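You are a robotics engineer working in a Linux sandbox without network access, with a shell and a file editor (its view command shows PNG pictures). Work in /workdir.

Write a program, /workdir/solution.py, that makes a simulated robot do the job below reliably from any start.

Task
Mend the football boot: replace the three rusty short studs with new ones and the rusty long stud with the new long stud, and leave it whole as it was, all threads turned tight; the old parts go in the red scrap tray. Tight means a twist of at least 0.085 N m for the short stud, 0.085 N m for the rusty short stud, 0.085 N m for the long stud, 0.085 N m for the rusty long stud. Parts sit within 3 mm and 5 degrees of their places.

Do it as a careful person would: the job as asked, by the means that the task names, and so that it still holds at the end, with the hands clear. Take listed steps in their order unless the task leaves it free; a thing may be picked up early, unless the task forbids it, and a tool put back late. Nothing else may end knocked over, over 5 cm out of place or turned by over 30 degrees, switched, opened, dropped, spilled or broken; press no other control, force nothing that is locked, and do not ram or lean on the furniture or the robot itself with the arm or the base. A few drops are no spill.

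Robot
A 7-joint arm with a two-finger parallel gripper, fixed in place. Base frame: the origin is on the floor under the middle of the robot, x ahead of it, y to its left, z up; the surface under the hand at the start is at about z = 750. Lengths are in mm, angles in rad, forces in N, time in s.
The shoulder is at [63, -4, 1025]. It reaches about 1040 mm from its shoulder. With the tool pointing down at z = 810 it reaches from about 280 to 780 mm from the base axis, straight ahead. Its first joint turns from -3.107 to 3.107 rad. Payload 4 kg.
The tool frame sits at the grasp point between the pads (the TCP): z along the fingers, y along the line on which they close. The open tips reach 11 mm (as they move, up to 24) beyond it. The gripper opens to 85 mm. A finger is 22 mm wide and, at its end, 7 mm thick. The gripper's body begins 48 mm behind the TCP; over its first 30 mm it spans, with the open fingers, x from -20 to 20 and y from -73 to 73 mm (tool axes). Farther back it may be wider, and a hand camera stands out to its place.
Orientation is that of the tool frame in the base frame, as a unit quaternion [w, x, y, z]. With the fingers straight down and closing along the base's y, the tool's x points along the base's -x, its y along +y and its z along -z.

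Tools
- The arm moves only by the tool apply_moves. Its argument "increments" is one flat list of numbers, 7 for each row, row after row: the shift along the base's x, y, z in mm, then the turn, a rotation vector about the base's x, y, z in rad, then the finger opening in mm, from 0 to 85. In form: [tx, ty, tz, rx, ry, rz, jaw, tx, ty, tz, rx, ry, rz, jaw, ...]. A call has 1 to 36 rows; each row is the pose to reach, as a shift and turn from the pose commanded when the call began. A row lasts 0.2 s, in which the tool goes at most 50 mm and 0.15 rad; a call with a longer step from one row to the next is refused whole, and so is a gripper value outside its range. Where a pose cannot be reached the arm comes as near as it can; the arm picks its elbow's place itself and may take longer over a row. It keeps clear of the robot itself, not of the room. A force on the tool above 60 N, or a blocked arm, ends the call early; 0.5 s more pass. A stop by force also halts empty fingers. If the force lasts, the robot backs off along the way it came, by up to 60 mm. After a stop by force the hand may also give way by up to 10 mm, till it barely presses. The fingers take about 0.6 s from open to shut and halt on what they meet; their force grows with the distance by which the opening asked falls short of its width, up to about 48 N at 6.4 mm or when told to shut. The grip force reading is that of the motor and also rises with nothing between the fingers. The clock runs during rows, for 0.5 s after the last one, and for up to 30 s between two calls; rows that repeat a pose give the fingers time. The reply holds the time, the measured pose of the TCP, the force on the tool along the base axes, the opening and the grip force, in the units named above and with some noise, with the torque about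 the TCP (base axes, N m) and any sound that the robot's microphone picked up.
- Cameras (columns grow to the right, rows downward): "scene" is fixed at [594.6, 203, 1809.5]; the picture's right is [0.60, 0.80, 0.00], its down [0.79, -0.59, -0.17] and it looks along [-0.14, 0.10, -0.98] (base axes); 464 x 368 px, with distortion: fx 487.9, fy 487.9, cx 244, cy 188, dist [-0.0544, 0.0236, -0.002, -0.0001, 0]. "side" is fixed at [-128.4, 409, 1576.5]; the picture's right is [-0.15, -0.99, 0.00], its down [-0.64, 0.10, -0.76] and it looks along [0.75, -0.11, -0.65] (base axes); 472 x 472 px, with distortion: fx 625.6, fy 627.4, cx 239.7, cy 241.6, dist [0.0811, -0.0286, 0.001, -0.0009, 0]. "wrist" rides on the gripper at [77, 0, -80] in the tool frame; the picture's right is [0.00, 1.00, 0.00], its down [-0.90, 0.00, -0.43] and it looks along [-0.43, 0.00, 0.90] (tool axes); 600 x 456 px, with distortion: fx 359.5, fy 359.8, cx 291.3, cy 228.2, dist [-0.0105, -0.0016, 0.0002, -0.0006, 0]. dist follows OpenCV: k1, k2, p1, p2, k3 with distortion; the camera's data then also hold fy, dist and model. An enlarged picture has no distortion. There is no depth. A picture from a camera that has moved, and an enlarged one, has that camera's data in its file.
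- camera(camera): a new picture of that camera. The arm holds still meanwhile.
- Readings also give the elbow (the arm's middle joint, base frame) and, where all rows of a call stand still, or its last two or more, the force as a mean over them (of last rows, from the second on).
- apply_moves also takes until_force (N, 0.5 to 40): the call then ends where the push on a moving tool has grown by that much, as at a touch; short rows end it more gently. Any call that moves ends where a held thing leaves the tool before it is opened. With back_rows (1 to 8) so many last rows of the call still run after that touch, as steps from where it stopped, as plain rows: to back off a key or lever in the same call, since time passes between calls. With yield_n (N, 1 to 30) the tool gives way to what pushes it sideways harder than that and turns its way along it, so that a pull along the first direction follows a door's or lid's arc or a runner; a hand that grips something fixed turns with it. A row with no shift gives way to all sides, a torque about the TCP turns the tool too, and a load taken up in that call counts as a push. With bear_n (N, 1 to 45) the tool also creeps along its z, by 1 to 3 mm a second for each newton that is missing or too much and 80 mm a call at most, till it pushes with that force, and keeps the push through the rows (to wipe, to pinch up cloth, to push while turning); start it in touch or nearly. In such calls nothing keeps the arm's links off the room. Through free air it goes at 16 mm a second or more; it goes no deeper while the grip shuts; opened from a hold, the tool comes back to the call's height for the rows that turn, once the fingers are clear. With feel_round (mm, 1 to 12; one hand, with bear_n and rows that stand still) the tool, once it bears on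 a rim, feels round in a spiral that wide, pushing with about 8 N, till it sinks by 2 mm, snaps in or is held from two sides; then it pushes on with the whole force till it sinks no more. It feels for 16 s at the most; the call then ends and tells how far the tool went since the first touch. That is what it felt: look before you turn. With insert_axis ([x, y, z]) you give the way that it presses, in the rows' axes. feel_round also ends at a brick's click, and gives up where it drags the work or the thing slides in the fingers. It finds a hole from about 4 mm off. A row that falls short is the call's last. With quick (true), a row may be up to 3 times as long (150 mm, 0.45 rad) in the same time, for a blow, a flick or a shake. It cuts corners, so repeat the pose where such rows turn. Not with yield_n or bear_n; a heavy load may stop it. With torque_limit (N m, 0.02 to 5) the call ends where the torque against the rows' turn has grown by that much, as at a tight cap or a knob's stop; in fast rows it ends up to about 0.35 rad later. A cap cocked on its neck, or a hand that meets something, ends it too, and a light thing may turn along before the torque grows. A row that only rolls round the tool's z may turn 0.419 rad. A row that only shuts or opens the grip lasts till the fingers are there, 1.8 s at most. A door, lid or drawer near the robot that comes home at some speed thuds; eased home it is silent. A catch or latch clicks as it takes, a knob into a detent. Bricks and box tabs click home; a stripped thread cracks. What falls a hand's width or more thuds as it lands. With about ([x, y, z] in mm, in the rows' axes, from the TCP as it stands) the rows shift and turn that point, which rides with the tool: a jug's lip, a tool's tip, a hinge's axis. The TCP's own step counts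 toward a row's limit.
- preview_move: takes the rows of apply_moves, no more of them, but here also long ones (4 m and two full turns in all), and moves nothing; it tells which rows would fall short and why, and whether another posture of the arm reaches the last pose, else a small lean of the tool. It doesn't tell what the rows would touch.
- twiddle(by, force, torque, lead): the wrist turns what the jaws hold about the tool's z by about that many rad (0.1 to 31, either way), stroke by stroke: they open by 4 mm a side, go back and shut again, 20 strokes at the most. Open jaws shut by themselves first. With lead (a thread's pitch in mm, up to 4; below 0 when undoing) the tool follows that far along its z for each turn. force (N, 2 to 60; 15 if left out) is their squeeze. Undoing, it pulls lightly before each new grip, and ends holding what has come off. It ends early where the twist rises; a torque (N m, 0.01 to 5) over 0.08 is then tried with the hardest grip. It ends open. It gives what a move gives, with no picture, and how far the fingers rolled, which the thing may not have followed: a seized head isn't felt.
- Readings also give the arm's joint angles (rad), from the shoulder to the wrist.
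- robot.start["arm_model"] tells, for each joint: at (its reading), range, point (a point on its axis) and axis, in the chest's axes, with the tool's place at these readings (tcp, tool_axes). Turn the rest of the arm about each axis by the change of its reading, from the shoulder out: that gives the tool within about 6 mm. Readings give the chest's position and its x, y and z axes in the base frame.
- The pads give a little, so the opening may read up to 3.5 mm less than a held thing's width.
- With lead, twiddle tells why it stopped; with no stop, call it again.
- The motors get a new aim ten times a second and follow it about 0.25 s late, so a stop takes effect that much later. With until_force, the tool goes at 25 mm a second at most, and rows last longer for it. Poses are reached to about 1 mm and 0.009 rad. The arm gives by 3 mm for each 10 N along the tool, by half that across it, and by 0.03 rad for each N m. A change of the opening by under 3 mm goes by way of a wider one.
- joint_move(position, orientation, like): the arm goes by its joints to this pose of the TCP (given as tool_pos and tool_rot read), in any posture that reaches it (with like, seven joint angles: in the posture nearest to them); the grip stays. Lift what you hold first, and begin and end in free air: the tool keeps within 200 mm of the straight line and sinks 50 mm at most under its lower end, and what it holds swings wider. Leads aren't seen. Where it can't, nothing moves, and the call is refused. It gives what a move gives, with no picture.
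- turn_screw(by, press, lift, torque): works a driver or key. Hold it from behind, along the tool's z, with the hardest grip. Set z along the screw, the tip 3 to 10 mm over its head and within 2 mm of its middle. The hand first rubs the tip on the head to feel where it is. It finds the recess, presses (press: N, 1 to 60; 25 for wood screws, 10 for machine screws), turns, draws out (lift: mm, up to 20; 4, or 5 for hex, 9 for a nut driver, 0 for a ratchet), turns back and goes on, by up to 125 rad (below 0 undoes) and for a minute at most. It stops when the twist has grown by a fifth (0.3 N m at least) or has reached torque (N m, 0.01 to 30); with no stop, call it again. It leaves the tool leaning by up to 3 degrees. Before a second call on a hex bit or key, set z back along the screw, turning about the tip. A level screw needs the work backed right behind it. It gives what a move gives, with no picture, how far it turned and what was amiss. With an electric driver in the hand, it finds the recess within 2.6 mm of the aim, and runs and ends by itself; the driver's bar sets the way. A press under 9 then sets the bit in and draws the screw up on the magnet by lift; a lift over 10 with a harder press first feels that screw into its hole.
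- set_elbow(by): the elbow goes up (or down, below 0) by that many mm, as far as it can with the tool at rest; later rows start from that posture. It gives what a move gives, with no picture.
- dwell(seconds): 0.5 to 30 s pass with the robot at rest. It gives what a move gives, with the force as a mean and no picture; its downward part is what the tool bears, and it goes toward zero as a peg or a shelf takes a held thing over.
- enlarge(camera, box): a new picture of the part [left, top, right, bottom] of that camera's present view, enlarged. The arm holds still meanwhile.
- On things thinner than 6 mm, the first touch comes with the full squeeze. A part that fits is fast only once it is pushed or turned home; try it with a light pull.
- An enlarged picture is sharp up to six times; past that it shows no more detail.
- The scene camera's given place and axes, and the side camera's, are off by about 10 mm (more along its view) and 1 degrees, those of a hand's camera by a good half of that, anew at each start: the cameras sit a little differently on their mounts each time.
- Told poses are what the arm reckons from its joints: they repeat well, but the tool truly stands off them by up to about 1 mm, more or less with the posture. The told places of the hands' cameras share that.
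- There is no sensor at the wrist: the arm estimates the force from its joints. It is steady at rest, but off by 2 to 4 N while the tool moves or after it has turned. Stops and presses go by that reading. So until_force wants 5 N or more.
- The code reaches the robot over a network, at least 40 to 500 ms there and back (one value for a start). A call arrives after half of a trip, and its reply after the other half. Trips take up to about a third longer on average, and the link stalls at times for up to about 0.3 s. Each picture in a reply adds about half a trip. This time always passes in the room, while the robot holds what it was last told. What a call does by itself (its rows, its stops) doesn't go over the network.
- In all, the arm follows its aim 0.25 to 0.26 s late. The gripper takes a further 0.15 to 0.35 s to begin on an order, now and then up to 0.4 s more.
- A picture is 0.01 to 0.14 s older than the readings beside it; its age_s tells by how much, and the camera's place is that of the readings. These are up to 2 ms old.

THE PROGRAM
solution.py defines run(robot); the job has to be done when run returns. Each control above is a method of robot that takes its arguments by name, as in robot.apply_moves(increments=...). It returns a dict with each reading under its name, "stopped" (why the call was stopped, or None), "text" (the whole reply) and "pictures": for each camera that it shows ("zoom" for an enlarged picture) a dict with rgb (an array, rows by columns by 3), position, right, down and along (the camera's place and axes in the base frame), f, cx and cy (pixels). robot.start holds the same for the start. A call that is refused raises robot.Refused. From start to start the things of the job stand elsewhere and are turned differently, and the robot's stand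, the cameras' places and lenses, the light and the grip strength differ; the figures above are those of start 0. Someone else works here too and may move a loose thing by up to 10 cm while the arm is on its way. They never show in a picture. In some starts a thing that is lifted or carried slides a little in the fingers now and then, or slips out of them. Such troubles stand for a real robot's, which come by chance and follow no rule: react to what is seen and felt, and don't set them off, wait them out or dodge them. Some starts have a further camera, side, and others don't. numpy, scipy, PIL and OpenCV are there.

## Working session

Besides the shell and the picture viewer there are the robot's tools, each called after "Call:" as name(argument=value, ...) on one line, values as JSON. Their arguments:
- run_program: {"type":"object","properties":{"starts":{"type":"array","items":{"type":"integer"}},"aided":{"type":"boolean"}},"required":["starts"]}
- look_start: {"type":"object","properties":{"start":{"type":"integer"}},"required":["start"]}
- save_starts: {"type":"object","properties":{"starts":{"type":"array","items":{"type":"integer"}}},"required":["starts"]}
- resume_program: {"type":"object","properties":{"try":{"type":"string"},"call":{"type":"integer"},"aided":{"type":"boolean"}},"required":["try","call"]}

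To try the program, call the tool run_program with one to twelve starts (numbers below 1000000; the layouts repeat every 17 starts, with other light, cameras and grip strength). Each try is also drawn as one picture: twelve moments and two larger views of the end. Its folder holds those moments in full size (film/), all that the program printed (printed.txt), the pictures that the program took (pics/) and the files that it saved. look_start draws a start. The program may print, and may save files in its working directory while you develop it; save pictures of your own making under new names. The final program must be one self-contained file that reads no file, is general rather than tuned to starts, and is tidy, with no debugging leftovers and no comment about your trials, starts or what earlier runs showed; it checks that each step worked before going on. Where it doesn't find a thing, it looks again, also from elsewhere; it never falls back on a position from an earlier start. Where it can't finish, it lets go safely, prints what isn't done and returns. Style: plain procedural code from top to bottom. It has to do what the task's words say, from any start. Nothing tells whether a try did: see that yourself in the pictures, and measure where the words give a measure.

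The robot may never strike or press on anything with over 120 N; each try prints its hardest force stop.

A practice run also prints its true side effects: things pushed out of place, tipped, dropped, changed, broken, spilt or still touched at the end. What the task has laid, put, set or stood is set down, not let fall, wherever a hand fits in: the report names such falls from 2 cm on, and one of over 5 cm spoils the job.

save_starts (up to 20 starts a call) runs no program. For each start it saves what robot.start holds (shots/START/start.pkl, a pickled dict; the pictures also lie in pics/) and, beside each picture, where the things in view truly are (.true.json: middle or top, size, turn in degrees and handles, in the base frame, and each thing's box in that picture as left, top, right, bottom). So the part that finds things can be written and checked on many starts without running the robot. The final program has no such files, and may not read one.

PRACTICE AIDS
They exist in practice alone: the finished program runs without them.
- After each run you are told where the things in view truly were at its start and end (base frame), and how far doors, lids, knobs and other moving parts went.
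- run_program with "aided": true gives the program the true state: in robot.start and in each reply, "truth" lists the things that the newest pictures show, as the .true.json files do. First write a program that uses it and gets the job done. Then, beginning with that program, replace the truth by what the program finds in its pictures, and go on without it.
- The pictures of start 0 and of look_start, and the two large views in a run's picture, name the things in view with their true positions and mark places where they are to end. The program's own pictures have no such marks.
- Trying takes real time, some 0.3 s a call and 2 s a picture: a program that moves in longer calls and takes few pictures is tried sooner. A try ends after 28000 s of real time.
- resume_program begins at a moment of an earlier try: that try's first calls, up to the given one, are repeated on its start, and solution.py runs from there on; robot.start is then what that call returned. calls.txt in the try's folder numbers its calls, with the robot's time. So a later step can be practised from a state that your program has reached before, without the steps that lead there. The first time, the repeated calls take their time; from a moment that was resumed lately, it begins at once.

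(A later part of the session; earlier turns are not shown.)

```bash
cd /workdir && ls && ls src dev && wc -l src/*.py && cat src/a_head.py src/b_edges.py src/c_stud.py
```

```text
dev
my
pics
runs
shots
solution.py
src
start0
tools_dump.py
dev:
base.py
base2.py
build.sh
e1.py
e2.py
e3.py
e4.py
e5.py
e6.py
e7.py
e8.py
ed.py
geo.py
lay.py
lint.py
log.py
mont.py
short.sh
t.py
t1.py
t10.py
t11.py
t12.py
t13.py
t14.py
t15.py
t16.py
t17.py
t18.py
t19.py
t2.py
t20.py
t21.py
t22.py
t23.py
t24.py
t25.py
t3.py
t4.py
t5.py
t6.py
t7.py
t8.py
t9.py
trace.py
vis.py
x1.py
x2.py
x3.py

src:
a_head.py
b_edges.py
c_stud.py
d_move.py
e_scene.py
f_clear.py
g_look.py
h_hand.py
i_job.py
z_run.py
  114 src/a_head.py
  143 src/b_edges.py
   28 src/c_stud.py
  113 src/d_move.py
  108 src/e_scene.py
  141 src/f_clear.py
  113 src/g_look.py
  144 src/h_hand.py
  188 src/i_job.py
   15 src/z_run.py
 1107 total
"""Replace the rusty studs of a football boot with new ones. Lengths in mm, angles in rad."""
from types import SimpleNamespace

import cv2
import numpy as np
from scipy.spatial import cKDTree
from scipy.spatial.transform import Rotation

DEG = np.pi / 180
UP = np.array([0.0, 0.0, 1.0])
TABLE, TRAY_FLOOR, TRAY_RIM, STAND = 750.0, 754.0, 778.0, 155.0
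SHOULDER, UPPER_ARM, FOREARM, TOOL_LENGTH = np.array([60.0, 0.0, 1025.0]), 420.8, 314.3, 309.5

# A stud's frame lies in the underside of its hexagon, with z toward the tip and y across the flats.
FLAT, HEX, SHANK, SHANK_RADIUS, TIP_RADIUS, PITCH = 8.05, 8.0, 6.0, 2.5, 5.3, 0.8
CONE_BASE, TIP_DROP, HEX_LOW = 7.65, 1.1, 0.4
LENGTH = {"short": 16.0, "long": 23.0}
RESTING_TILTS = {"short": (0, 90, 112, 49, 180), "long": (0, 101, 180)}
THREAD = 4.8
TWIST = 0.2

# The hand, in the tool frame.
LENS = np.array([77.0, 0.0, -80.0])
GIVEN_MOUNT = np.array([[0, -0.9025, -0.4307, 77], [1, 0, 0, 0], [0, -0.4307, 0.9025, -80], [0, 0, 0, 1]])
BORDER = 300
SURVEY = 420.0
OPEN, ROOM = 28, 12.0
# The opened hand as rounded prisms: middle x, half x, half y, rounding, middle z, half z, margin.
HAND = np.array([(0, 11, 21.5, 0, 6, 18.5, 1), (0, 11, 28, 0, 0, 12, 2), (0, 14, 42, 0, -18.5, 6.5, 4),
                 (0, 14, 53, 0, -32.5, 7.5, 4), (0, 14, 60, 0, -47.5, 7.5, 4), (0, 14, 67, 0, -67.5, 12.5, 4),
                 (0, 20, 29, 0, -38, 22, 4), (0, 20, 45, 0, -81.5, 21.5, 4), (0, 0, 0, 38, -122, 19, 4),
                 (0, 0, 0, 46, -250, 110, 4), (83, 18, 13, 0, -104.5, 17.5, 4), (54, 16, 6, 0, -120, 12, 4),
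                 (57, 22, 47, 0, -158, 17, 4), (-42.5, 11.5, 18, 0, -103.5, 20.5, 4)])
PAD_HALF, PAD_LONG, PAD_THICK, PAD_SKIN, PAD_CORNER, PAD_GAP = 11.0, 37.3, 6.6, 1.55, 4.85, 0.15


# ---------------------------------------------------------------- geometry

def spin(vector):
    return Rotation.from_rotvec(vector).as_matrix()


def frame(place=(0, 0, 0), turn=np.eye(3)):
    pose = np.eye(4)
    pose[:3, :3], pose[:3, 3] = turn, place
    return pose


def carry(pose, points):
    return np.asarray(points, float) @ pose[:3, :3].T + pose[:3, 3]


def wrap(angle):
    return (angle + np.pi) % (2 * np.pi) - np.pi


def bearing(vector):
    return np.arctan2(vector[1], vector[0])


def azimuth(point):
    return bearing(point - SHOULDER)


def apart(a, b):
    return np.linalg.norm(a - b, axis=-1)


def unit(vectors):
    return vectors / (np.linalg.norm(vectors, axis=-1, keepdims=True) + 1e-12)


def fingertip(opening):
    """How far the fingertips reach beyond the TCP."""
    return np.sqrt(57.5 ** 2 - (opening / 2 - 5.7) ** 2) - 33.0


def swing_between(a, b):
    """The least rotation, as a vector, that takes one unit vector to another."""
    axis = np.cross(a, b)
    return unit(axis) * np.arctan2(np.linalg.norm(axis), a @ b)


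def tilt_of(pose):
    return np.arccos(np.clip(pose[2, 2], -1, 1))


def hand_turn(heading, lean=(0, 0, 0)):
    """The tool pointing down with its camera toward heading, then leaned by a rotation vector."""
    return spin(lean) @ spin(heading * UP) @ np.diag([1.0, -1, -1])


def pitched(heading, pitch):
    """The tool leaned in the plane of its camera; a pitch above zero raises the camera."""
    return hand_turn(heading, level(heading - 90 * DEG) * pitch)


def heading_and_lean(pose):
    lean = swing_between(-UP, pose[:3, 2])
    return bearing(spin(-lean) @ pose[:3, 0]), lean


def shifted(pose, shift):
    return frame(shift) @ pose


def turned(pose, pivot, angle):
    """The pose turned about the upright through a pivot."""
    return frame(pivot, spin(angle * UP)) @ shifted(pose, -pivot)


def level(angle):
    return np.array([np.cos(angle), np.sin(angle), 0.0])


# ---------------------------------------------------------------- pictures and edge models

def project(shot, points):
    local = (points - shot["pose"][:3, 3]) @ shot["pose"][:3, :3]
    return shot["centre"] + shot["f"] * local[..., :2] / local[..., 2:]


def on_level(shot, pixels, height):
    """Where the rays through these pixels meet a level plane."""
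    flat = (np.asarray(pixels, float) - shot["centre"]) / shot["f"]
    rays = np.concatenate([flat, np.ones_like(flat[..., :1])], -1) @ shot["pose"][:3, :3].T
    eye = shot["pose"][:3, 3]
    return eye + rays * (height - eye[2]) / rays[..., 2:]


def sample(image, pixels):
    pixels = np.asarray(pixels, np.float32)
    return cv2.remap(image, pixels[..., 0], pixels[..., 1], cv2.INTER_LINEAR)


def edges(shot):
    """Thin edges as vectors of twice their normal's angle, of length near 1 where they are clear."""
    if "edges" not in shot:
        light = np.log(shot["rgb"].astype(np.float32) + 30)
        fine, coarse = (cv2.GaussianBlur(light, (0, 0), blur) for blur in (1.3, 4.0))
        gx, gy, bx, by = (cv2.Sobel(image, -1, *order, scale=1 / 8)
                          for image in (fine, fine - coarse) for order in ((1, 0), (0, 1)))
        c, s = (gx * gx - gy * gy).mean(2), (2 * gx * gy).mean(2)
        size, angle = np.hypot(c, s), np.arctan2(s, c) / 2
        sharp = np.clip((gx * bx + gy * by).mean(2) - 0.2 * size, 0, size)
        floor = 4 * np.median(size) + 1e-6
        v, u = np.indices(size.shape, dtype=np.float32)
        for side in (-1, 1):
            sharp *= size >= cv2.remap(size, u + side * np.cos(angle), v + side * np.sin(angle), cv2.INTER_LINEAR)
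        shot["edges"] = np.dstack([np.cos(2 * angle), np.sin(2 * angle)]) * (sharp / (sharp + floor))[..., None]
    return shot["edges"]


def strokes(lines, spacing=0.5):
    """Points along straight lines, each given by its two ends, and their directions."""
    points, tangents = [], []
    for a, b in np.asarray(lines, float):
        count = max(1, round(np.linalg.norm(b - a) / spacing))
        points.append(a + np.outer((np.arange(count) + 0.5) / count, b - a))
        tangents.append(np.tile(unit(b - a), (count, 1)))
    return np.concatenate(points), np.concatenate(tangents)


def ring(radius, height, sides=36):
    angles = np.linspace(0, 2 * np.pi, sides + 1)
    corners = np.c_[radius * np.cos(angles), radius * np.sin(angles), np.full(sides + 1, height)]
    return list(zip(corners[:-1], corners[1:]))


def drawn(shot, outline, pose):
    """A model's edge points in view: their places in the model, their pixels and their normals."""
    points, tangents = outline(shot, pose)
    pixels = project(shot, carry(pose, points))
    along = unit(project(shot, carry(pose, points + 0.1 * tangents)) - pixels)
    return points, pixels, along[:, ::-1] * [-1, 1]


def doubled(normals):
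    return np.c_[normals[:, 0] ** 2 - normals[:, 1] ** 2, 2 * normals[:, 0] * normals[:, 1]]


def profile(shot, pixels, normals, offsets):
    """How well the picture's edges agree with each model point, at offsets along its normal."""
    if "soft" not in shot:
        shot["soft"] = cv2.GaussianBlur(edges(shot), (0, 0), 1.0) * 2.5
    found = sample(shot["soft"], pixels[:, None] + offsets[:, None] * normals[:, None])
    return (found * doubled(normals)[:, None]).sum(2)


def slide(shots, outline, pose, reach, rise=0.0, blur=3.0):
    """Try a model's outline on the pictures, shifted by up to reach mm on the level and rise mm up or down.
    Returns the best score and its pose for each height."""
    across, heights = np.arange(-reach, reach + 0.1, 0.6), np.arange(-rise, rise + 0.1, 1.5)
    shifts = np.stack(np.meshgrid(heights, across, across, indexing="ij")[::-1], -1).reshape(len(heights), -1, 3)
    scores = np.zeros(shifts.shape[:2])
    for shot in shots:
        if blur not in shot:
            small = cv2.GaussianBlur(edges(shot), (0, 0), blur)[::2, ::2] * 2.5 * blur
            shot[blur] = cv2.copyMakeBorder(small, *[BORDER] * 4, cv2.BORDER_CONSTANT)
        _, pixels, normals = drawn(shot, outline, pose)
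        cells = np.round(pixels / 2).astype(int) + BORDER
        low, high = cells.min(0), cells.max(0) + 1
        moves = (project(shot, pose[:3, 3] + shifts) - project(shot, pose[:3, 3])) / 2
        margin = int(abs(moves).max()) + 1
        if min(low) >= margin and all(high + margin <= shot[blur].shape[1::-1]):
            stencil = np.zeros((*(high - low)[::-1], 2), np.float32)
            np.add.at(stencil, tuple((cells - low).T[::-1]), doubled(normals) / len(cells))
            window = shot[blur][low[1] - margin:high[1] + margin, low[0] - margin:high[0] + margin]
            scores += sample(cv2.matchTemplate(window, stencil, cv2.TM_CCORR), moves + margin)
    return [(row.max(), shifted(pose, shift[row.argmax()])) for row, shift in zip(scores, shifts)]


def snap(shots, outline, pose, freedom, reaches=(8, 5, 3, 2, 2)):
    """Pull a model onto the edges of the pictures. Each row of freedom is a likely shift and turn
    about the model's origin, in base axes. Returns the pose and the share of the outline found."""
    freedom, start = np.asarray(freedom, float), pose

    def moved(amounts):
        step = amounts @ freedom
        return frame(start[:3, 3] + step[:3], spin(step[3:]) @ start[:3, :3])

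    amounts = np.zeros(len(freedom))
    for reach in reaches:
        offsets = np.arange(-reach, reach + 0.1, 0.25)
        slopes, gaps, weights = [], [], []
        for shot in shots:
            points, pixels, normals = drawn(shot, outline, moved(amounts))
            fit = profile(shot, pixels, normals, offsets) * (1 - 0.3 * (offsets / reach) ** 2)
            gaps.append(offsets[fit.argmax(1)])
            weights.append(np.clip(fit.max(1), 0, 1) ** 2)
            nudged = [project(shot, carry(moved(amounts + e), points)) for e in 0.01 * np.eye(len(freedom))]
            slopes.append(100 * ((np.array(nudged) - pixels) * normals).sum(2).T)
        slopes, gaps, weights = map(np.concatenate, (slopes, gaps, weights))
        step = np.zeros(len(freedom))
        for _ in range(6):
            weighted = slopes.T * 0.1 * weights / (1 + ((gaps - slopes @ step) / (0.35 * reach)) ** 2)
            step = np.linalg.solve(weighted @ slopes + np.eye(len(step)), weighted @ gaps - amounts)
        amounts = amounts + step
    found = [profile(shot, *drawn(shot, outline, moved(amounts))[1:], np.linspace(-1.5, 1.5, 7)) for shot in shots]
    return moved(amounts), float(np.clip(np.concatenate(found).max(1), -1, 1).mean())


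def pad_outline(shot, pose):
    """The edges of the two finger pads that the hand camera sees, from the camera's given place."""
    end, bend = fingertip(shot["opening"]), PAD_CORNER
    top, lines = end - PAD_LONG, []
    brow = (PAD_HALF - 0.16 * bend, end - 0.46 * bend)
    for side in (-1, 1):
        face, skin, back = side * (shot["opening"] / 2 + PAD_GAP + np.array([0, PAD_SKIN, PAD_THICK]))
        lines += [((PAD_HALF, y, top), (PAD_HALF, y, end - bend)) for y in (face, skin, back)]
        lines += [((x, face, z), (x, back, z)) for x, z in ((PAD_HALF, top), brow, brow)]
        lines += [((PAD_HALF - bend, face, end), (bend - PAD_HALF, face, end)),
                  ((-PAD_HALF, face, end - bend), (-PAD_HALF, face, top)),
                  ((-PAD_HALF, face, top), (PAD_HALF, face, top))]
    points, tangents = strokes(lines)
    return points - LENS, tangents


def stud_outline(kind):
    """The outline function of a short or a long stud."""
    length, corner, base = LENGTH[kind], FLAT / np.cos(30 * DEG), CONE_BASE
    slope = (base - TIP_RADIUS) / (length - TIP_DROP - HEX)
    upper, lower = ring(corner, HEX, 6), ring(corner, HEX_LOW, 6)
    lines = upper + lower + [(a[0], b[0]) for a, b in zip(upper, lower)]
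    fixed = strokes(lines + ring(base, HEX) + ring(TIP_RADIUS, length - TIP_DROP) + ring(SHANK_RADIUS, -SHANK, 18))
    flats = np.array([[0, 1], [0.866, 0.5], [0.866, -0.5]]).T

    def outline(shot, pose):
        eye = carry(np.linalg.inv(pose), shot["pose"][:3, 3])
        flanks = []
        for radius, low, high, taper in ((base, HEX, length - TIP_DROP, slope), (SHANK_RADIUS, -SHANK, 0, 0)):
            graze = np.arccos(np.clip((radius - taper * (eye[2] - low)) / np.hypot(*eye[:2]), -1, 1))
            for angle in bearing(eye) + np.array([-graze, graze]):
                out = np.array([np.cos(angle), np.sin(angle), 0])
                flanks.append((radius * out + low * UP, (radius - taper * (high - low)) * out + high * UP))
        points, tangents = map(np.concatenate, zip(fixed, strokes(flanks)))
        sight = points[:, None] + unit(eye - points)[:, None] * np.arange(1, 22, 1.2)[:, None]
        z, across = sight[..., 2], np.hypot(sight[..., 0], sight[..., 1])
        solid = (z > 0) & (z < HEX) & (abs(sight[..., :2] @ flats).max(-1) < FLAT - 0.1)
        solid |= (z >= HEX) & (z < length - TIP_DROP) & (across < base - slope * (z - HEX) - 0.1)
        solid |= (z > -SHANK) & (z <= 0) & (across < SHANK_RADIUS - 0.1)
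        return points[~solid.any(1)], tangents[~solid.any(1)]

    return outline
```

```bash
cd /workdir && cat src/d_move.py src/e_scene.py src/f_clear.py
```

```text
# ---------------------------------------------------------------- moving the arm

class Trouble(Exception):
    """A step did not work."""


def measured(reply):
    return frame(reply["tool_pos"], Rotation.from_quat(np.roll(reply["tool_rot"], -1)).as_matrix())


def take_reply(job, reply):
    job.reply, job.aim = reply, measured(reply)
    return reply


def way(start, end, bulge=np.zeros(3), roll=0.0):
    """Poses from start to end, along a line or a bow, turning so that the last joint, at about roll to begin with,
    stays in its range."""
    (h0, lean0), (h1, lean1) = heading_and_lean(start), heading_and_lean(end)
    a, b = start[:3, 3], end[:3, 3]
    swing = wrap(h1 - h0)
    if abs(swing) > 0.3:
        swing = wrap(h1 - azimuth(b)) - roll - wrap(h0 - azimuth(a) - roll) + wrap(azimuth(b) - azimuth(a))
    length, angle = apart(a, b) + 4 * np.linalg.norm(bulge), abs(swing) + apart(lean0, lean1)
    count = int(max(length / 30, angle / 0.13)) + 1
    return [frame(a + t * (b - a) + 4 * t * (1 - t) * bulge, hand_turn(h0 + t * swing, lean0 + t * (lean1 - lean0)))
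            for t in np.arange(1, count + 1) / count]


def increments(start, poses, jaw):
    return [float(value) for pose in poses for value in (
        *(pose[:3, 3] - start[:3, 3]), *Rotation.from_matrix(pose[:3, :3] @ start[:3, :3].T).as_rotvec(), jaw)]


def follow(job, poses, **options):
    """Run through the poses. Returns why the arm stopped early, or None."""
    for first in range(0, len(poses), 20):
        part = poses[first:first + 20]
        reply = job.robot.apply_moves(increments=increments(job.aim, part, job.jaw), **options)
        job.reply, job.aim = reply, measured(reply) if reply["stopped"] else part[-1]
        if reply["stopped"]:
            return reply["stopped"]


def set_jaw(job, opening):
    job.jaw = opening
    follow(job, [job.aim])


def way_to(job, target, bulge=np.zeros(3)):
    return way(job.aim, target, bulge, job.reply["joint angles"][6])


def go(job, target, bulge=np.zeros(3), exact=False, **options):
    """A move through free air; an exact one is corrected by the measured pose."""
    for _ in range(3 if exact else 1):
        stopped = follow(job, way_to(job, target, bulge) + [target], **options)
        job.aim = measured(job.reply)
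        miss = apart(job.aim[:3, 3], target[:3, 3])
        if stopped or miss > 10:
            raise Trouble("the arm stopped on its way: %s" % stopped)
        if miss < 0.4:
            return


def straighten(job, pose):
    """Go to a pose in free air by the joints, with the elbow straight up."""
    toward = azimuth(pose[:3, 3])
    like = [toward, 0.4, 0, 1.4, 0, 1.3, wrap(heading_and_lean(pose)[0] - toward)]
    turn = np.roll(Rotation.from_matrix(pose[:3, :3]).as_quat(), 1)
    take_reply(job, job.robot.joint_move(position=pose[:3, 3].tolist(), orientation=turn.tolist(),
                                         like=[float(angle) for angle in like]))


def as_shot(picture):
    axes = Rotation.from_matrix(np.array([picture["right"], picture["down"], picture["along"]]).T).as_matrix()
    return {"rgb": np.asarray(picture["rgb"], np.uint8), "pose": frame(picture["position"], axes),
            "f": picture["f"], "centre": np.array([picture["cx"], picture["cy"]])}


def photo(job, point=None, span=0.0):
    """An undistorted picture from the hand camera: its whole view, or span mm around a point."""
    lens = job.lens
    size = np.array(lens["rgb"].shape[1::-1], float)
    box, corner = size, np.zeros(2)
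    if point is not None:
        view = dict(lens, pose=measured(job.reply) @ job.mount)
        wide = span * lens["f"] / np.linalg.norm(point - view["pose"][:3, 3])
        box = size * np.clip(wide / size[0], 1 / 6, 1)
        corner = np.clip(project(view, point) - box / 2, 0, size - box)
    reply = job.robot.enlarge(camera="wrist", box=[int(v) for v in (*corner, *(corner + box))])
    shot = as_shot(reply["pictures"]["zoom"])
    shot["tool"] = shot["pose"] @ np.linalg.inv(GIVEN_MOUNT)
    shot["pose"] = shot["tool"] @ job.mount
    return shot


def calibrate(job):
    """Find how the hand camera really sits, from its view of the finger pads."""
    shots = []
    for opening in (58, 38, 18):
        set_jaw(job, opening)
        take_reply(job, job.robot.dwell(seconds=0.5))
        shot = photo(job, carry(job.aim, [0, 0, 2]), opening + 55)
        shots.append(dict(shot, pose=GIVEN_MOUNT, opening=job.reply["width"]))
    tries = [slide(shots[-1:], pad_outline, frame(LENS + depth * UP), 35, blur=4.0)[0] for depth in range(-27, 28, 3)]
    _, guess = max(tries, key=lambda found: found[0])
    pose, score = snap(shots, pad_outline, guess, np.diag([8, 8, 8, 0.012, 0.012, 0.012]), (16, 12, 8, 8, 5, 3, 2, 2))
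    if score > 0.6:
        job.mount = frame(LENS) @ np.linalg.inv(pose) @ GIVEN_MOUNT
    return score > 0.6


# ---------------------------------------------------------------- finding things

def tints(rgb, white):
    """Per pixel: how much redder than green and how much bluer than red it is, in logs, with white as neutral."""
    light = np.log(rgb.astype(np.float32) + 4) - white
    return light[..., 0] - light[..., 1], light[..., 2] - light[..., 0]


def white_of(shots):
    light = np.log(np.concatenate([shot["rgb"][::4, ::4].reshape(-1, 3) for shot in shots]) + 4.0)
    light = light[light.mean(1) > np.median(light)]
    return np.median(light - light.mean(1, keepdims=True), axis=0).astype(np.float32)


def find_stripe(shot):
    """The blue stripe on the white sole, as a frame with x pointing away from the robot; or None."""
    blue = cv2.GaussianBlur(tints(shot["rgb"], white_of([shot]))[1], (0, 0), 0.7) > 0.35
    grey = shot["rgb"].min(2).astype(float)
    _, labels, stats, _ = cv2.connectedComponentsWithStats(blue.astype(np.uint8))
    best, best_score = None, 0.75
    for label in 1 + np.flatnonzero(stats[1:, cv2.CC_STAT_AREA] > 40):
        points = on_level(shot, np.argwhere(labels == label)[:, ::-1], TABLE + STAND)
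        middle = points.mean(0)
        spread, axes = np.linalg.eigh(np.cov(points[:, :2].T))
        wide, long = np.sqrt(12 * abs(spread))
        if 60 < long < 115 and wide < 0.22 * long:
            pose = frame(middle, spin(UP * bearing(axes[:, 0] * np.sign(axes[:, 0] @ middle[:2]))))
            beside = project(shot, carry(pose, [(x, y, 0) for x in (-15, 15) for y in range(-30, 31, 10)]))
            score = np.percentile(sample(grey, beside[None]), 25) / np.percentile(grey, 80)
            if score > best_score:
                best, best_score = pose, score
    return best


def overhead(place, heading):
    """The tool's pose with the hand camera looking straight down on a place, from well above the bench."""
    turn = pitched(heading, 25.5 * DEG)
    return frame([place[0], place[1], TABLE + SURVEY] - turn @ LENS, turn)


def sweep(job, nearer, half_length):
    """A row of overlapping pictures along the boot."""
    set_jaw(job, 0 if job.held else 85)
    shots, stops = [], np.arange(-half_length, half_length + 1, 30)
    if carry(np.linalg.inv(job.boot), job.aim[:3, 3])[1] > 0:
        stops = stops[::-1]
    for index, along in enumerate(stops):
        place = carry(job.boot, [-nearer - 70 + 45 * (index % 3), along, 0])
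        travel(job, overhead(place, bearing(job.boot[:3, 0])))
        shots.append(photo(job))
    set_jaw(job, 0 if job.held else OPEN)
    return shots


def beyond_fingers(shots):
    """The pixels that the fingers do not cover in a row of pictures."""
    dark = np.max([shot["rgb"].max(2) for shot in shots], axis=0) < 0.75 * np.median(shots[0]["rgb"])
    return cv2.dilate(dark.astype(np.uint8), np.ones((9, 9))) == 0


def point_cloud(shots):
    """Points on the edges of whatever stands on the bench, by matching neighbouring pictures level by level."""
    free, looks = beyond_fingers(shots), []
    for shot in shots:
        light, slopes = np.log(shot["rgb"].astype(np.float32) + 30).mean(2), []
        for blur in (0.9, 2.2):
            soft = cv2.GaussianBlur(light, (0, 0), blur)
            slope = np.dstack([cv2.Sobel(soft, -1, *order, scale=blur / 8) for order in ((1, 0), (0, 1))])
            slopes.append(slope / (np.linalg.norm(slope, axis=2, keepdims=True) + 0.02))
        looks.append(np.dstack(slopes) * free[..., None])
    heights = TABLE + SURVEY - 1 / np.linspace(1 / (SURVEY + 10), 1 / (SURVEY - 260), 160)
    clouds = []
    for index, shot in enumerate(shots):
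        pixels = np.argwhere((np.linalg.norm(edges(shot), axis=2) > 0.5) & free)[::2, ::-1][:30000]
        mine = looks[index][pixels[:, 1], pixels[:, 0]]
        points = on_level(shot, pixels, heights[:, None, None]).astype(np.float32)
        fits = []
        for other in sorted(range(len(shots)), key=lambda other: abs(other - index))[1:7]:
            gap = sample(looks[other], project(shots[other], points)) - mine
            fits.append(np.maximum(1 - np.einsum("hpc,hpc->hp", gap, gap) / (mine ** 2).sum(1), 0))
        fits = np.sort(fits, axis=0)[2:].mean(0)
        fits = fits[:, cKDTree(pixels).query(pixels, 6)[1]].mean(2)
        best = fits.argmax(0)
        rival = np.where(abs(np.arange(len(heights))[:, None] - best) > 6, fits, 0).max(0)
        sure = (fits.max(0) > 0.5) & (fits.max(0) > rival + 0.1)
        weights = np.where(abs(np.arange(len(heights))[:, None] - best) <= 2, fits, 0)[:, sure] ** 4
        clouds.append(on_level(shot, pixels[sure], (heights @ weights / weights.sum(0))[:, None]))
    cloud = np.concatenate(clouds)
    cloud = cloud[sum(cKDTree(part).query(cloud, distance_upper_bound=3)[0] < 3 for part in clouds) >= 3]
    return cloud[cKDTree(cloud).query(cloud, [14])[0][:, 0] < 5]


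def lumps(cloud, low, high):
    """The middles of the small dense clusters that stand up between two heights, the densest first."""
    cloud, found = cloud[(cloud[:, 2] > low) & (cloud[:, 2] < high)], []
    tree = cKDTree(cloud[:, :2])
    counts = tree.query_ball_point(cloud[:, :2], 9, return_length=True)
    while counts.max(initial=0) > 40:
        middle = cloud[counts.argmax()]
        for _ in range(3):
            members = cloud[tree.query_ball_point(middle[:2], 11)]
            middle = members.mean(0)
        counts[counts.argmax()] = counts[tree.query_ball_point(middle[:2], 20)] = 0
        if members[:, 2].std() > 2 and all(np.linalg.norm(middle - other) > 15 for other in found):
            found.append(middle)
    return found



# ---------------------------------------------------------------- keeping clear

def thinned(points):
    """One point for each 6 mm cube that holds any."""
    cells = (points // 6).astype(np.int64) @ [2 ** 40, 2 ** 20, 1]
    _, group, counts = np.unique(cells, return_inverse=True, return_counts=True)
    return np.stack([np.bincount(group, column) / counts for column in points.T], 1)


def obstacles(cloud, floor=TABLE + 8):
    """The points seen and the hidden space under them. A fourth column gives the leeway that grows with the depth."""
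    solid = np.concatenate([np.c_[cloud - depth * UP, np.full(len(cloud), 0.15 * depth)] for depth in range(0, 81, 8)])
    solid = solid[solid[:, 2] > floor]
    return solid[np.unique((solid[:, :3] // 4).astype(np.int64) @ [2 ** 40, 2 ** 20, 1], return_index=True)[1]]


def without(cloud, place):
    return cloud[apart(cloud, place) > 20]


def clearance(points, poses, enough=0.0):
    """The least gap, up to ROOM, that the hand keeps from the obstacles and the table at these poses.
    It stops at a gap that is not enough."""
    middle_x, half_x, half_y, rounding, middle_z, half_z, margin = HAND.T
    least = ROOM
    for pose in poses:
        local = (points[:, :3] - pose[:3, 3]) @ pose[:3, :3]
        close = (abs(local[:, 0] - 25) < 100) & (abs(local[:, 1]) < 90) & (local[:, 2] < 45)
        x, y, z = local[close].T[..., None]
        x, y, z = abs(x - middle_x) - half_x, abs(y) - half_y, abs(z - middle_z) - half_z
        beside = np.hypot(np.maximum(x, 0), np.maximum(y, 0)) + np.minimum(np.maximum(x, y), 0) - rounding
        gaps = np.where(z > 0, np.hypot(np.maximum(beside, 0), z), beside) - margin + points[close, 3:]
        rise = pose[2]
        lowest = (rise[3] + rise[0] * middle_x + rise[2] * middle_z - abs(rise[:3]) @ [half_x, half_y, half_z]
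                  - rounding * np.hypot(*rise[:2]))
        least = min(least, gaps.min(initial=ROOM), (lowest - margin - TABLE)[2:].min())
        if least <= enough:
            break
    return least


def roll_of(pose):
    """About how far the last joint is from the middle of its range."""
    return wrap(heading_and_lean(pose)[0] - azimuth(pose[:3, 3]))


def arm_shape(pose):
    """With the elbow up: the wrist's distance from the shoulder, and the directions of the upper arm and forearm."""
    wrist = carry(pose, [0, 0, -TOOL_LENGTH]) - SHOULDER
    span = np.linalg.norm(wrist)
    rise = np.arccos(np.clip((span ** 2 + UPPER_ARM ** 2 - FOREARM ** 2) / (2 * span * UPPER_ARM), -1, 1))
    upper = spin(level(bearing(wrist) - 90 * DEG) * rise) @ unit(wrist)
    return span, upper, unit(wrist - UPPER_ARM * upper)


def in_reach(pose):
    """Whether the arm, with its elbow up, reaches a pose within the ranges of its elbow and wrist."""
    span, _, forearm = arm_shape(pose)
    return 255 < span < 730 and abs(roll_of(pose)) < 168 * DEG and forearm @ pose[:3, 2] > np.cos(2.0)


def awkward(pose):
    """Whether the upper arm leans back or the wrist is straight; there the elbow tends to swing round."""
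    _, upper, forearm = arm_shape(pose)
    return upper @ level(azimuth(pose[:3, 3])) < 0.15 or forearm @ pose[:3, 2] > np.cos(0.25)


def mind_elbow(job):
    """If the elbow has swung round, bring it back, high over the bench."""
    if abs(job.reply["joint angles"][2]) > 1.4:
        toward = azimuth(job.aim[:3, 3])
        high = frame(SHOULDER + 460 * level(toward) + 70 * UP, hand_turn(toward))
        follow(job, way_to(job, high))
        straighten(job, high)


def travel(job, target):
    """Go to a pose over the things on the bench, on the flattest bow that is clear."""
    mind_elbow(job)
    points = obstacles(job.cloud)
    inward = UP - level(azimuth((job.aim[:3, 3] + target[:3, 3]) / 2))
    bows = []
    for bulge in (0 * UP, 30 * UP, 35 * inward, 70 * UP, 80 * inward, 130 * UP):
        poses = way_to(job, target, bulge)[:-1]
        gap = clearance(points, [shifted(pose, drop * UP) for pose in poses for drop in (0, -8)])
        bows.append((gap > 0, all(map(in_reach, poses)), gap, bulge))
        if bows[-1][:3] == (True, True, ROOM):
            break
    clear, _, _, bulge = max(bows, key=lambda bow: bow[:3])
    if not clear:
        raise Trouble("there is no clear way")
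    go(job, target, bulge)


def route(job, pose, slant, inward):
    """The poses on the way down to a pose: at travelling height, near it, just over it and there.
    The way is upright, or slants toward the tool's own axis or toward the robot."""
    over = shifted(pose, 10 * UP)
    back = unit(UP - slant * (pose[:3, 2] + UP) - inward * level(azimuth(pose[:3, 3])))
    climb = max(25, (job.sole + 70 - over[2, 3]) / back[2])
    return [shifted(over, climb * back), shifted(over, 25 * back), over, pose]


def plan(job, points, options):
    """Choose among options, each a cost and the poses of some work, by the room that they leave.
    Returns the routes to the first and to the last pose of the best one."""
    found = []
    for cost, poses in sorted(options, key=lambda option: option[0]):
        enough = max(found[-1][0] + cost, 0) if len(found) == 8 else 0
        if enough >= ROOM:
            break
        if not all(map(in_reach, poses)) or clearance(points, poses, enough) <= enough:
            continue
        choices = []
        for slants in ((0, 0), (0, 0.35), (0.5, 0), (1, 0)):
            routes = [route(job, pose, *slants) for pose in (poses[0], poses[-1])]
            passed = poses + [pose for far, _, over, _ in routes[:len(poses)] for pose in [over] + way(over, far)]
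            if all(map(in_reach, passed)):
                choices.append((clearance(points, passed, enough), routes))
        gap, routes = max(choices, key=lambda choice: choice[0], default=(0, None))
        if gap > enough:
            found = sorted(found + [(gap - cost, routes)], key=lambda choice: -choice[0])[:8]
    mind_elbow(job)
    for _, routes in found:
        poses = way_to(job, routes[0][0])[::-4][::-1] + routes[0][1:] + routes[1][::-1]
        if "fall short" not in job.robot.preview_move(increments=increments(job.aim, poses, job.jaw))["text"]:
            return routes
    raise Trouble("the hand finds no room")


def leave(job):
    """Go back up the route that the hand came down."""
    poses, job.route = [job.aim], job.route or []
    for pose in job.route[::-1]:
        if pose[2, 3] > job.aim[2, 3] + 3:
            poses += way(poses[-1], frame(pose[:3, 3], job.aim[:3, :3]))
    job.route = None
    follow(job, poses + poses[-1:])
    job.aim = measured(job.reply)
```

```bash
cd /workdir && cat src/g_look.py src/h_hand.py
```

```text
# ---------------------------------------------------------------- looking at studs and the tray

def redness(job, shot):
    return cv2.GaussianBlur(tints(shot["rgb"], job.white)[0], (0, 0), 1)


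def red_map(job, shots, middle, half):
    """A 2 mm grid on the level of the tray's rim, and how many of the pictures show red at each point."""
    x, y = np.mgrid[-half:half:2, -half:half:2]
    grid = np.dstack([middle[0] + x, middle[1] + y, np.full(x.shape, TRAY_RIM)])
    return grid, np.sum([sample(redness(job, shot), project(shot, grid)) > 0.6 for shot in shots], axis=0)


def survey(job, nearer=0.0, half_length=300.0):
    """Map the bench: its obstacles, the sole's height, the tray and the places where loose studs may be."""
    shots = sweep(job, nearer, half_length)
    cloud, job.white = point_cloud(shots), white_of(shots)
    x, y, _ = carry(np.linalg.inv(job.boot), cloud).T
    top = cloud[(abs(x) < 75) & (abs(y) < 170) & (cloud[:, 2] > TABLE + STAND / 2)]
    if len(top) < 200:
        raise Trouble("the boot is not where it seemed to be")
    job.sole = 2.0 * np.bincount((top[:, 2] / 2).round().astype(int)).argmax()
    job.on_sole = lumps(top, job.sole + 8, job.sole + 35)
    places = lumps(cloud[x < 80], TABLE + 6, TABLE + 45)
    if len(job.cloud):
        fresh = cloud[cKDTree(job.cloud).query(cloud)[0] > 6]
        places = lumps(fresh, TABLE + 4, job.sole + 35)[:5] + places
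    job.spots = []
    for place in places:
        if all(apart(place, other.place) > 22 for other in job.spots + job.sockets):
            job.spots.append(SimpleNamespace(place=place, stud=None))
    job.cloud = thinned(cloud)
    grid, votes = red_map(job, shots, job.boot[:3, 3], 500)
    votes = cv2.GaussianBlur(votes.astype(np.float32), (0, 0), 12)
    job.tray = grid.reshape(-1, 3)[votes.argmax()]


def viewpoints(job, place):
    """Poses from which the hand camera has a clear sight of a place, each with its line of sight."""
    points, heading, views = obstacles(without(job.cloud, place), place[2] + 10), azimuth(place), []
    ahead = hand_turn(heading) @ [-np.sin(13 * DEG), 0, np.cos(13 * DEG)]
    for lean, side in [(0, 0)] + [(lean, side) for lean in (15, 30) for side in (90, -90, 45, 135, -45, -135, 0, 180)]:
        sight = spin(level(heading + side * DEG) * lean * DEG) @ -UP
        turn = spin(swing_between(ahead, sight)) @ hand_turn(heading)
        pose = frame(place + sight * (job.sole + 200 - place[2]) / sight[2] - turn @ LENS, turn)
        if in_reach(pose) and clearance(points, [pose]) == ROOM:
            hiding = np.count_nonzero(np.linalg.norm(np.cross(points[:, :3] - place, sight), axis=1) < 13)
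            views.append((min(hiding, 20) * 3 + lean / 4 + 20 * awkward(pose), pose, sight))
    if len(views) < 2:
        raise Trouble("the camera cannot get a view")
    return sorted(views, key=lambda view: view[0])


def identify(job, shots, place):
    """The stud that the pictures show near a place, standing or lying; or None."""
    best = SimpleNamespace(score=0.0, weight=-np.inf)
    for tilt, kind in sorted((tilt, kind) for kind in LENGTH for tilt in RESTING_TILTS[kind]):
        if tilt > 0 and best.score > 0.58:
            break
        outline, guesses = stud_outline(kind), []
        for yaw in range(0, 360, 10) if tilt % 180 else range(0, 60, 6):
            turn = Rotation.from_euler("ZYZ", [yaw, tilt, 30], degrees=True).as_matrix()
            guesses += slide(shots, outline, frame(place - 7 * turn[:, 2], turn), 17, 10.5)
        for _ in range(4):
            _, guess = max(guesses, key=lambda guess: guess[0])
            guesses = [other for other in guesses if apart(other[1][:3, 3], guess[:3, 3]) > 2.5]
            pose, score = snap(shots, outline, guess, np.diag([3, 3, 3, 0, 0, 0.15])[[0, 1, 2, 5]])
            weight = (score - 0.3) * sum(len(outline(shot, pose)[0]) for shot in shots)
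            if weight > best.weight:
                best = SimpleNamespace(score=score, weight=weight, pose=pose, kind=kind)
    if best.score < 0.45:
        return None
    body = carry(best.pose, np.mgrid[-3:4, -3:4, 4:13].reshape(1, 3, -1).transpose(0, 2, 1))
    best.redness = np.mean([np.median(sample(redness(job, shot), project(shot, body))) for shot in shots])
    best.rusty = best.redness > 0.2
    best.place = carry(best.pose, 7 * UP)
    beside = best.place + np.array([ends[0] for ends in ring(15, -8)])[None]
    best.in_tray = np.mean([sample(redness(job, shot), project(shot, beside)) > 0.6 for shot in shots]) > 0.5
    return best


def look(job, place):
    """Look at a place from two sides, and from two others if nothing shows. Returns the stud that is there, or None."""
    costs, poses, sights = map(np.array, zip(*viewpoints(job, place)))
    for _ in range(2):
        pairs = costs + costs[:, None] + abs(np.arccos(np.clip(sights @ sights.T, -1, 1)) / DEG - 30)
        np.fill_diagonal(pairs, np.inf)
        pair, shots = list(np.unravel_index(pairs.argmin(), pairs.shape)), []
        for pose in sorted(poses[pair], key=lambda pose: apart(pose[:3, 3], job.aim[:3, 3])):
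            travel(job, pose)
            shots.append(photo(job, place, 85))
        stud = identify(job, shots, place)
        if stud:
            return stud
        costs[pair] += 40


def loose_studs(job):
    """The spots that hold a loose stud, one after another: first those already mapped, then after mapping anew."""
    for count, area in ((6, None), (12, (0, 300)), (24, (110, 420))):
        if area:
            survey(job, *area)
        for spot in sorted(job.spots[:count], key=lambda spot: spot.place @ job.boot[:3, 0]):
            spot.stud = spot.stud or look(job, spot.place)
            if spot.stud is None:
                job.spots = [other for other in job.spots if other is not spot]
            elif not area and apart(spot.stud.place, spot.place) > 10:
                break
            else:
                yield spot
    raise Trouble("the stud that is wanted is nowhere in sight")


# ---------------------------------------------------------------- holding studs

def hexagon_height(tilt):
    """How high the middle of a stud's hexagon is over the lowest part of that hexagon."""
    return FLAT * np.sin(tilt) + HEX / 2 * abs(np.cos(tilt))


def grip(pose, heading, pitch, gap=0.8, depth=None):
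    """The tool's pose with the pads on a stud's hexagon and their lower corner gap mm over that hexagon's lowest part.
    With depth, the pads end that far past the hexagon's middle."""
    turn, side, high = pitched(heading, pitch), 1 if pitch >= 0 else -1, hexagon_height(tilt_of(pose)) - gap
    beyond = -PAD_HALF * np.cos(2 * pitch) * abs(np.cos(2 * pitch))
    if depth:
        beyond = (depth - high * np.cos(pitch)) / np.sin(pitch)
    corner = carry(pose, HEX / 2 * UP) - high * UP + side * beyond * level(heading)
    return frame(corner - turn @ [-side * PAD_HALF, 0, fingertip(16)], turn)


def grips(pose, to_stand):
    """The grips on a loose stud, each with its cost. If it is to be stood up, those that allow it come first."""
    tilt, shankward = tilt_of(pose) / DEG, bearing(-pose[:3, 2])
    if 10 < tilt < 170:
        options = [(15 + abs(pitch) / 10, grip(pose, shankward + flip, pitch * DEG))
                   for flip in (0, np.pi) for pitch in range(-40, 61, 10)]
        options += [((tilt - pitch) / 10, grip(pose, shankward, pitch * DEG, depth=3))
                    for pitch in range(63, 40, -4) if to_stand and tilt - pitch < 43]
    else:
        best = 40 if to_stand and tilt > 170 else 0
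        options = [(abs(pitch - best) / 12 + abs((twist + 30) % 60 - 30) / 10,
                    grip(pose, bearing(pose[:3, 0]) + twist * DEG, pitch * DEG))
                   for twist in range(0, 360, 6) for pitch in (-20, -10, 0, 6, 12, 20, 30, 40, 50, 60, 66)]
    return [(cost + abs(roll_of(tool)), [tool]) for cost, tool in options]


def around(job, stud):
    """The obstacles that matter to a hand on this stud."""
    return obstacles(without(job.cloud, stud.place), carry(stud.pose, HEX / 2 * UP)[2] + 3)


def take_hold(job, stud, options):
    """Come down on a stud by the best of the grips, aim anew from close by, and shut the fingers."""
    (far, near, over, there), _ = plan(job, around(job, stud), options)
    travel(job, far)
    job.route = [far, near, over]
    go(job, near, until_force=15)
    shots, outline = [photo(job, stud.place, 60)], stud_outline(stud.kind)
    _, guess = slide(shots, outline, stud.pose, 9)[0]
    pose, score = snap(shots, outline, guess, np.diag([3, 3, 0, 0, 0, 0.1])[[0, 1, 5]])
    if score < 0.35:
        raise Trouble("the stud is no longer there")
    fix = pose @ np.linalg.inv(stud.pose)
    job.route[2] = fix @ over
    go(job, fix @ over, exact=True, until_force=15)
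    go(job, fix @ there, exact=True, until_force=15)
    hold = np.linalg.inv(job.aim) @ pose
    hold[1, 3] = 0
    stud.pose, stud.hold, job.held = pose, hold, stud
    set_jaw(job, 0)
    feel_hold(job)
    if job.reply["width"] < 17:
        stud.hold = hold @ frame(turn=spin(UP * wrap(6 * (bearing(hold[1, :2]) - 90 * DEG)) / 6))


def feel_hold(job):
    if not 13 < job.reply["width"] < 20.5:
        job.held = None
        raise Trouble("the fingers do not hold the stud")


def let_go(job):
    job.held = None
    set_jaw(job, OPEN)
    leave(job)


def see_hold(job):
    """Look how the stud sits between the fingers."""
    feel_hold(job)
    stud = job.held
    shot = photo(job, carry(job.aim @ stud.hold, 7 * UP), 50)
    shot["pose"], outline, fits = job.mount, stud_outline(stud.kind), []
    for pitch in np.arange(-30, 31, 10) * DEG:
        guess = frame(carry(stud.hold, HEX / 2 * UP), spin([0, pitch, 0]) @ stud.hold[:3, :3]) @ frame(-HEX / 2 * UP)
        freedom = [(1, 0, 0, 0, 0, 0), (0, 0, 1, 0, 0, 0), (0, 0, 0, *0.1 * guess[:3, 2])]
        pose, score = snap([shot], outline, guess, freedom, (24, 16, 8, 5, 3, 2))
        fits.append((score - 0.1 * (abs(pitch) > 0.1), pose))
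    score, pose = max(fits, key=lambda fit: fit[0])
    if score > 0.35 and abs(pose - stud.hold)[:3].max() > 1.5:
        stud.hold = pose


def bring(job, points, options):
    """Carry the held stud to where the best of the options takes it, and lower it till it touches.
    Returns how far short of that place it touched, and the option's way out."""
    (far, near, over, there), out = plan(job, points, options)
    target = there @ job.held.hold
    travel(job, far)
    feel_hold(job)
    job.route = [far, near, over]
    go(job, near, until_force=15)
    see_hold(job)
    pose = target @ np.linalg.inv(job.held.hold)
    if apart(pose[:3, :3], there[:3, :3]).max() > 12 * DEG:
        raise Trouble("the stud has turned in the fingers")
    go(job, shifted(pose, 9 * UP), exact=True, until_force=15)
    if not follow(job, [shifted(job.aim, -1.1 * step * UP) for step in range(1, 21)], until_force=8):
        raise Trouble("the stud touches nothing")
    feel_hold(job)
    return job.aim[2, 3] - pose[2, 3], out


def pick_up(job, spot):
    """Lift the loose stud at a spot."""
    take_hold(job, spot.stud, grips(spot.stud.pose, not spot.stud.rusty))
    job.spots = [other for other in job.spots if other is not spot]
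    job.cloud = without(job.cloud, spot.stud.place)
    leave(job)
    see_hold(job)


def upright_pitch(stud):
    """The tool's pitch at which the held stud stands upright."""
    return np.arctan2(stud.hold[0, 2], -stud.hold[2, 2])


def set_aside(job):
    """Lay the held stud on the bare bench, so that the hand can take it there by a grip that stands it up."""
    stud, tilt, options = job.held, RESTING_TILTS[job.held.kind][1] * DEG, []
    centre = carry(stud.hold, HEX / 2 * UP)
    for place in carry(job.boot, [(x, y, 0) for x in (-170, -130, -90) for y in range(-160, 161, 40)]):
        place[2] = TABLE + hexagon_height(tilt)
        if apart(job.cloud[job.cloud[:, 2] > TABLE + 5, :2], place[:2]).min() < 45:
            continue
        for roll in np.arange(-150, 151, 30) * DEG:
            for pitch in wrap(upright_pitch(stud) + np.array([tilt, -tilt])):
                turn = pitched(azimuth(place) + roll, pitch)
                tool = frame(place - turn @ centre, turn)
                laid = tool @ stud.hold
                options.append((abs(pitch) + abs(roll) / 2, [tool, grip(laid, bearing(-laid[:3, 2]), 63 * DEG, depth=3)]))
    bring(job, obstacles(job.cloud), options)
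    job.spots = [SimpleNamespace(place=carry(job.aim @ stud.hold, 7 * UP), stud=None)] + job.spots
    let_go(job)
```

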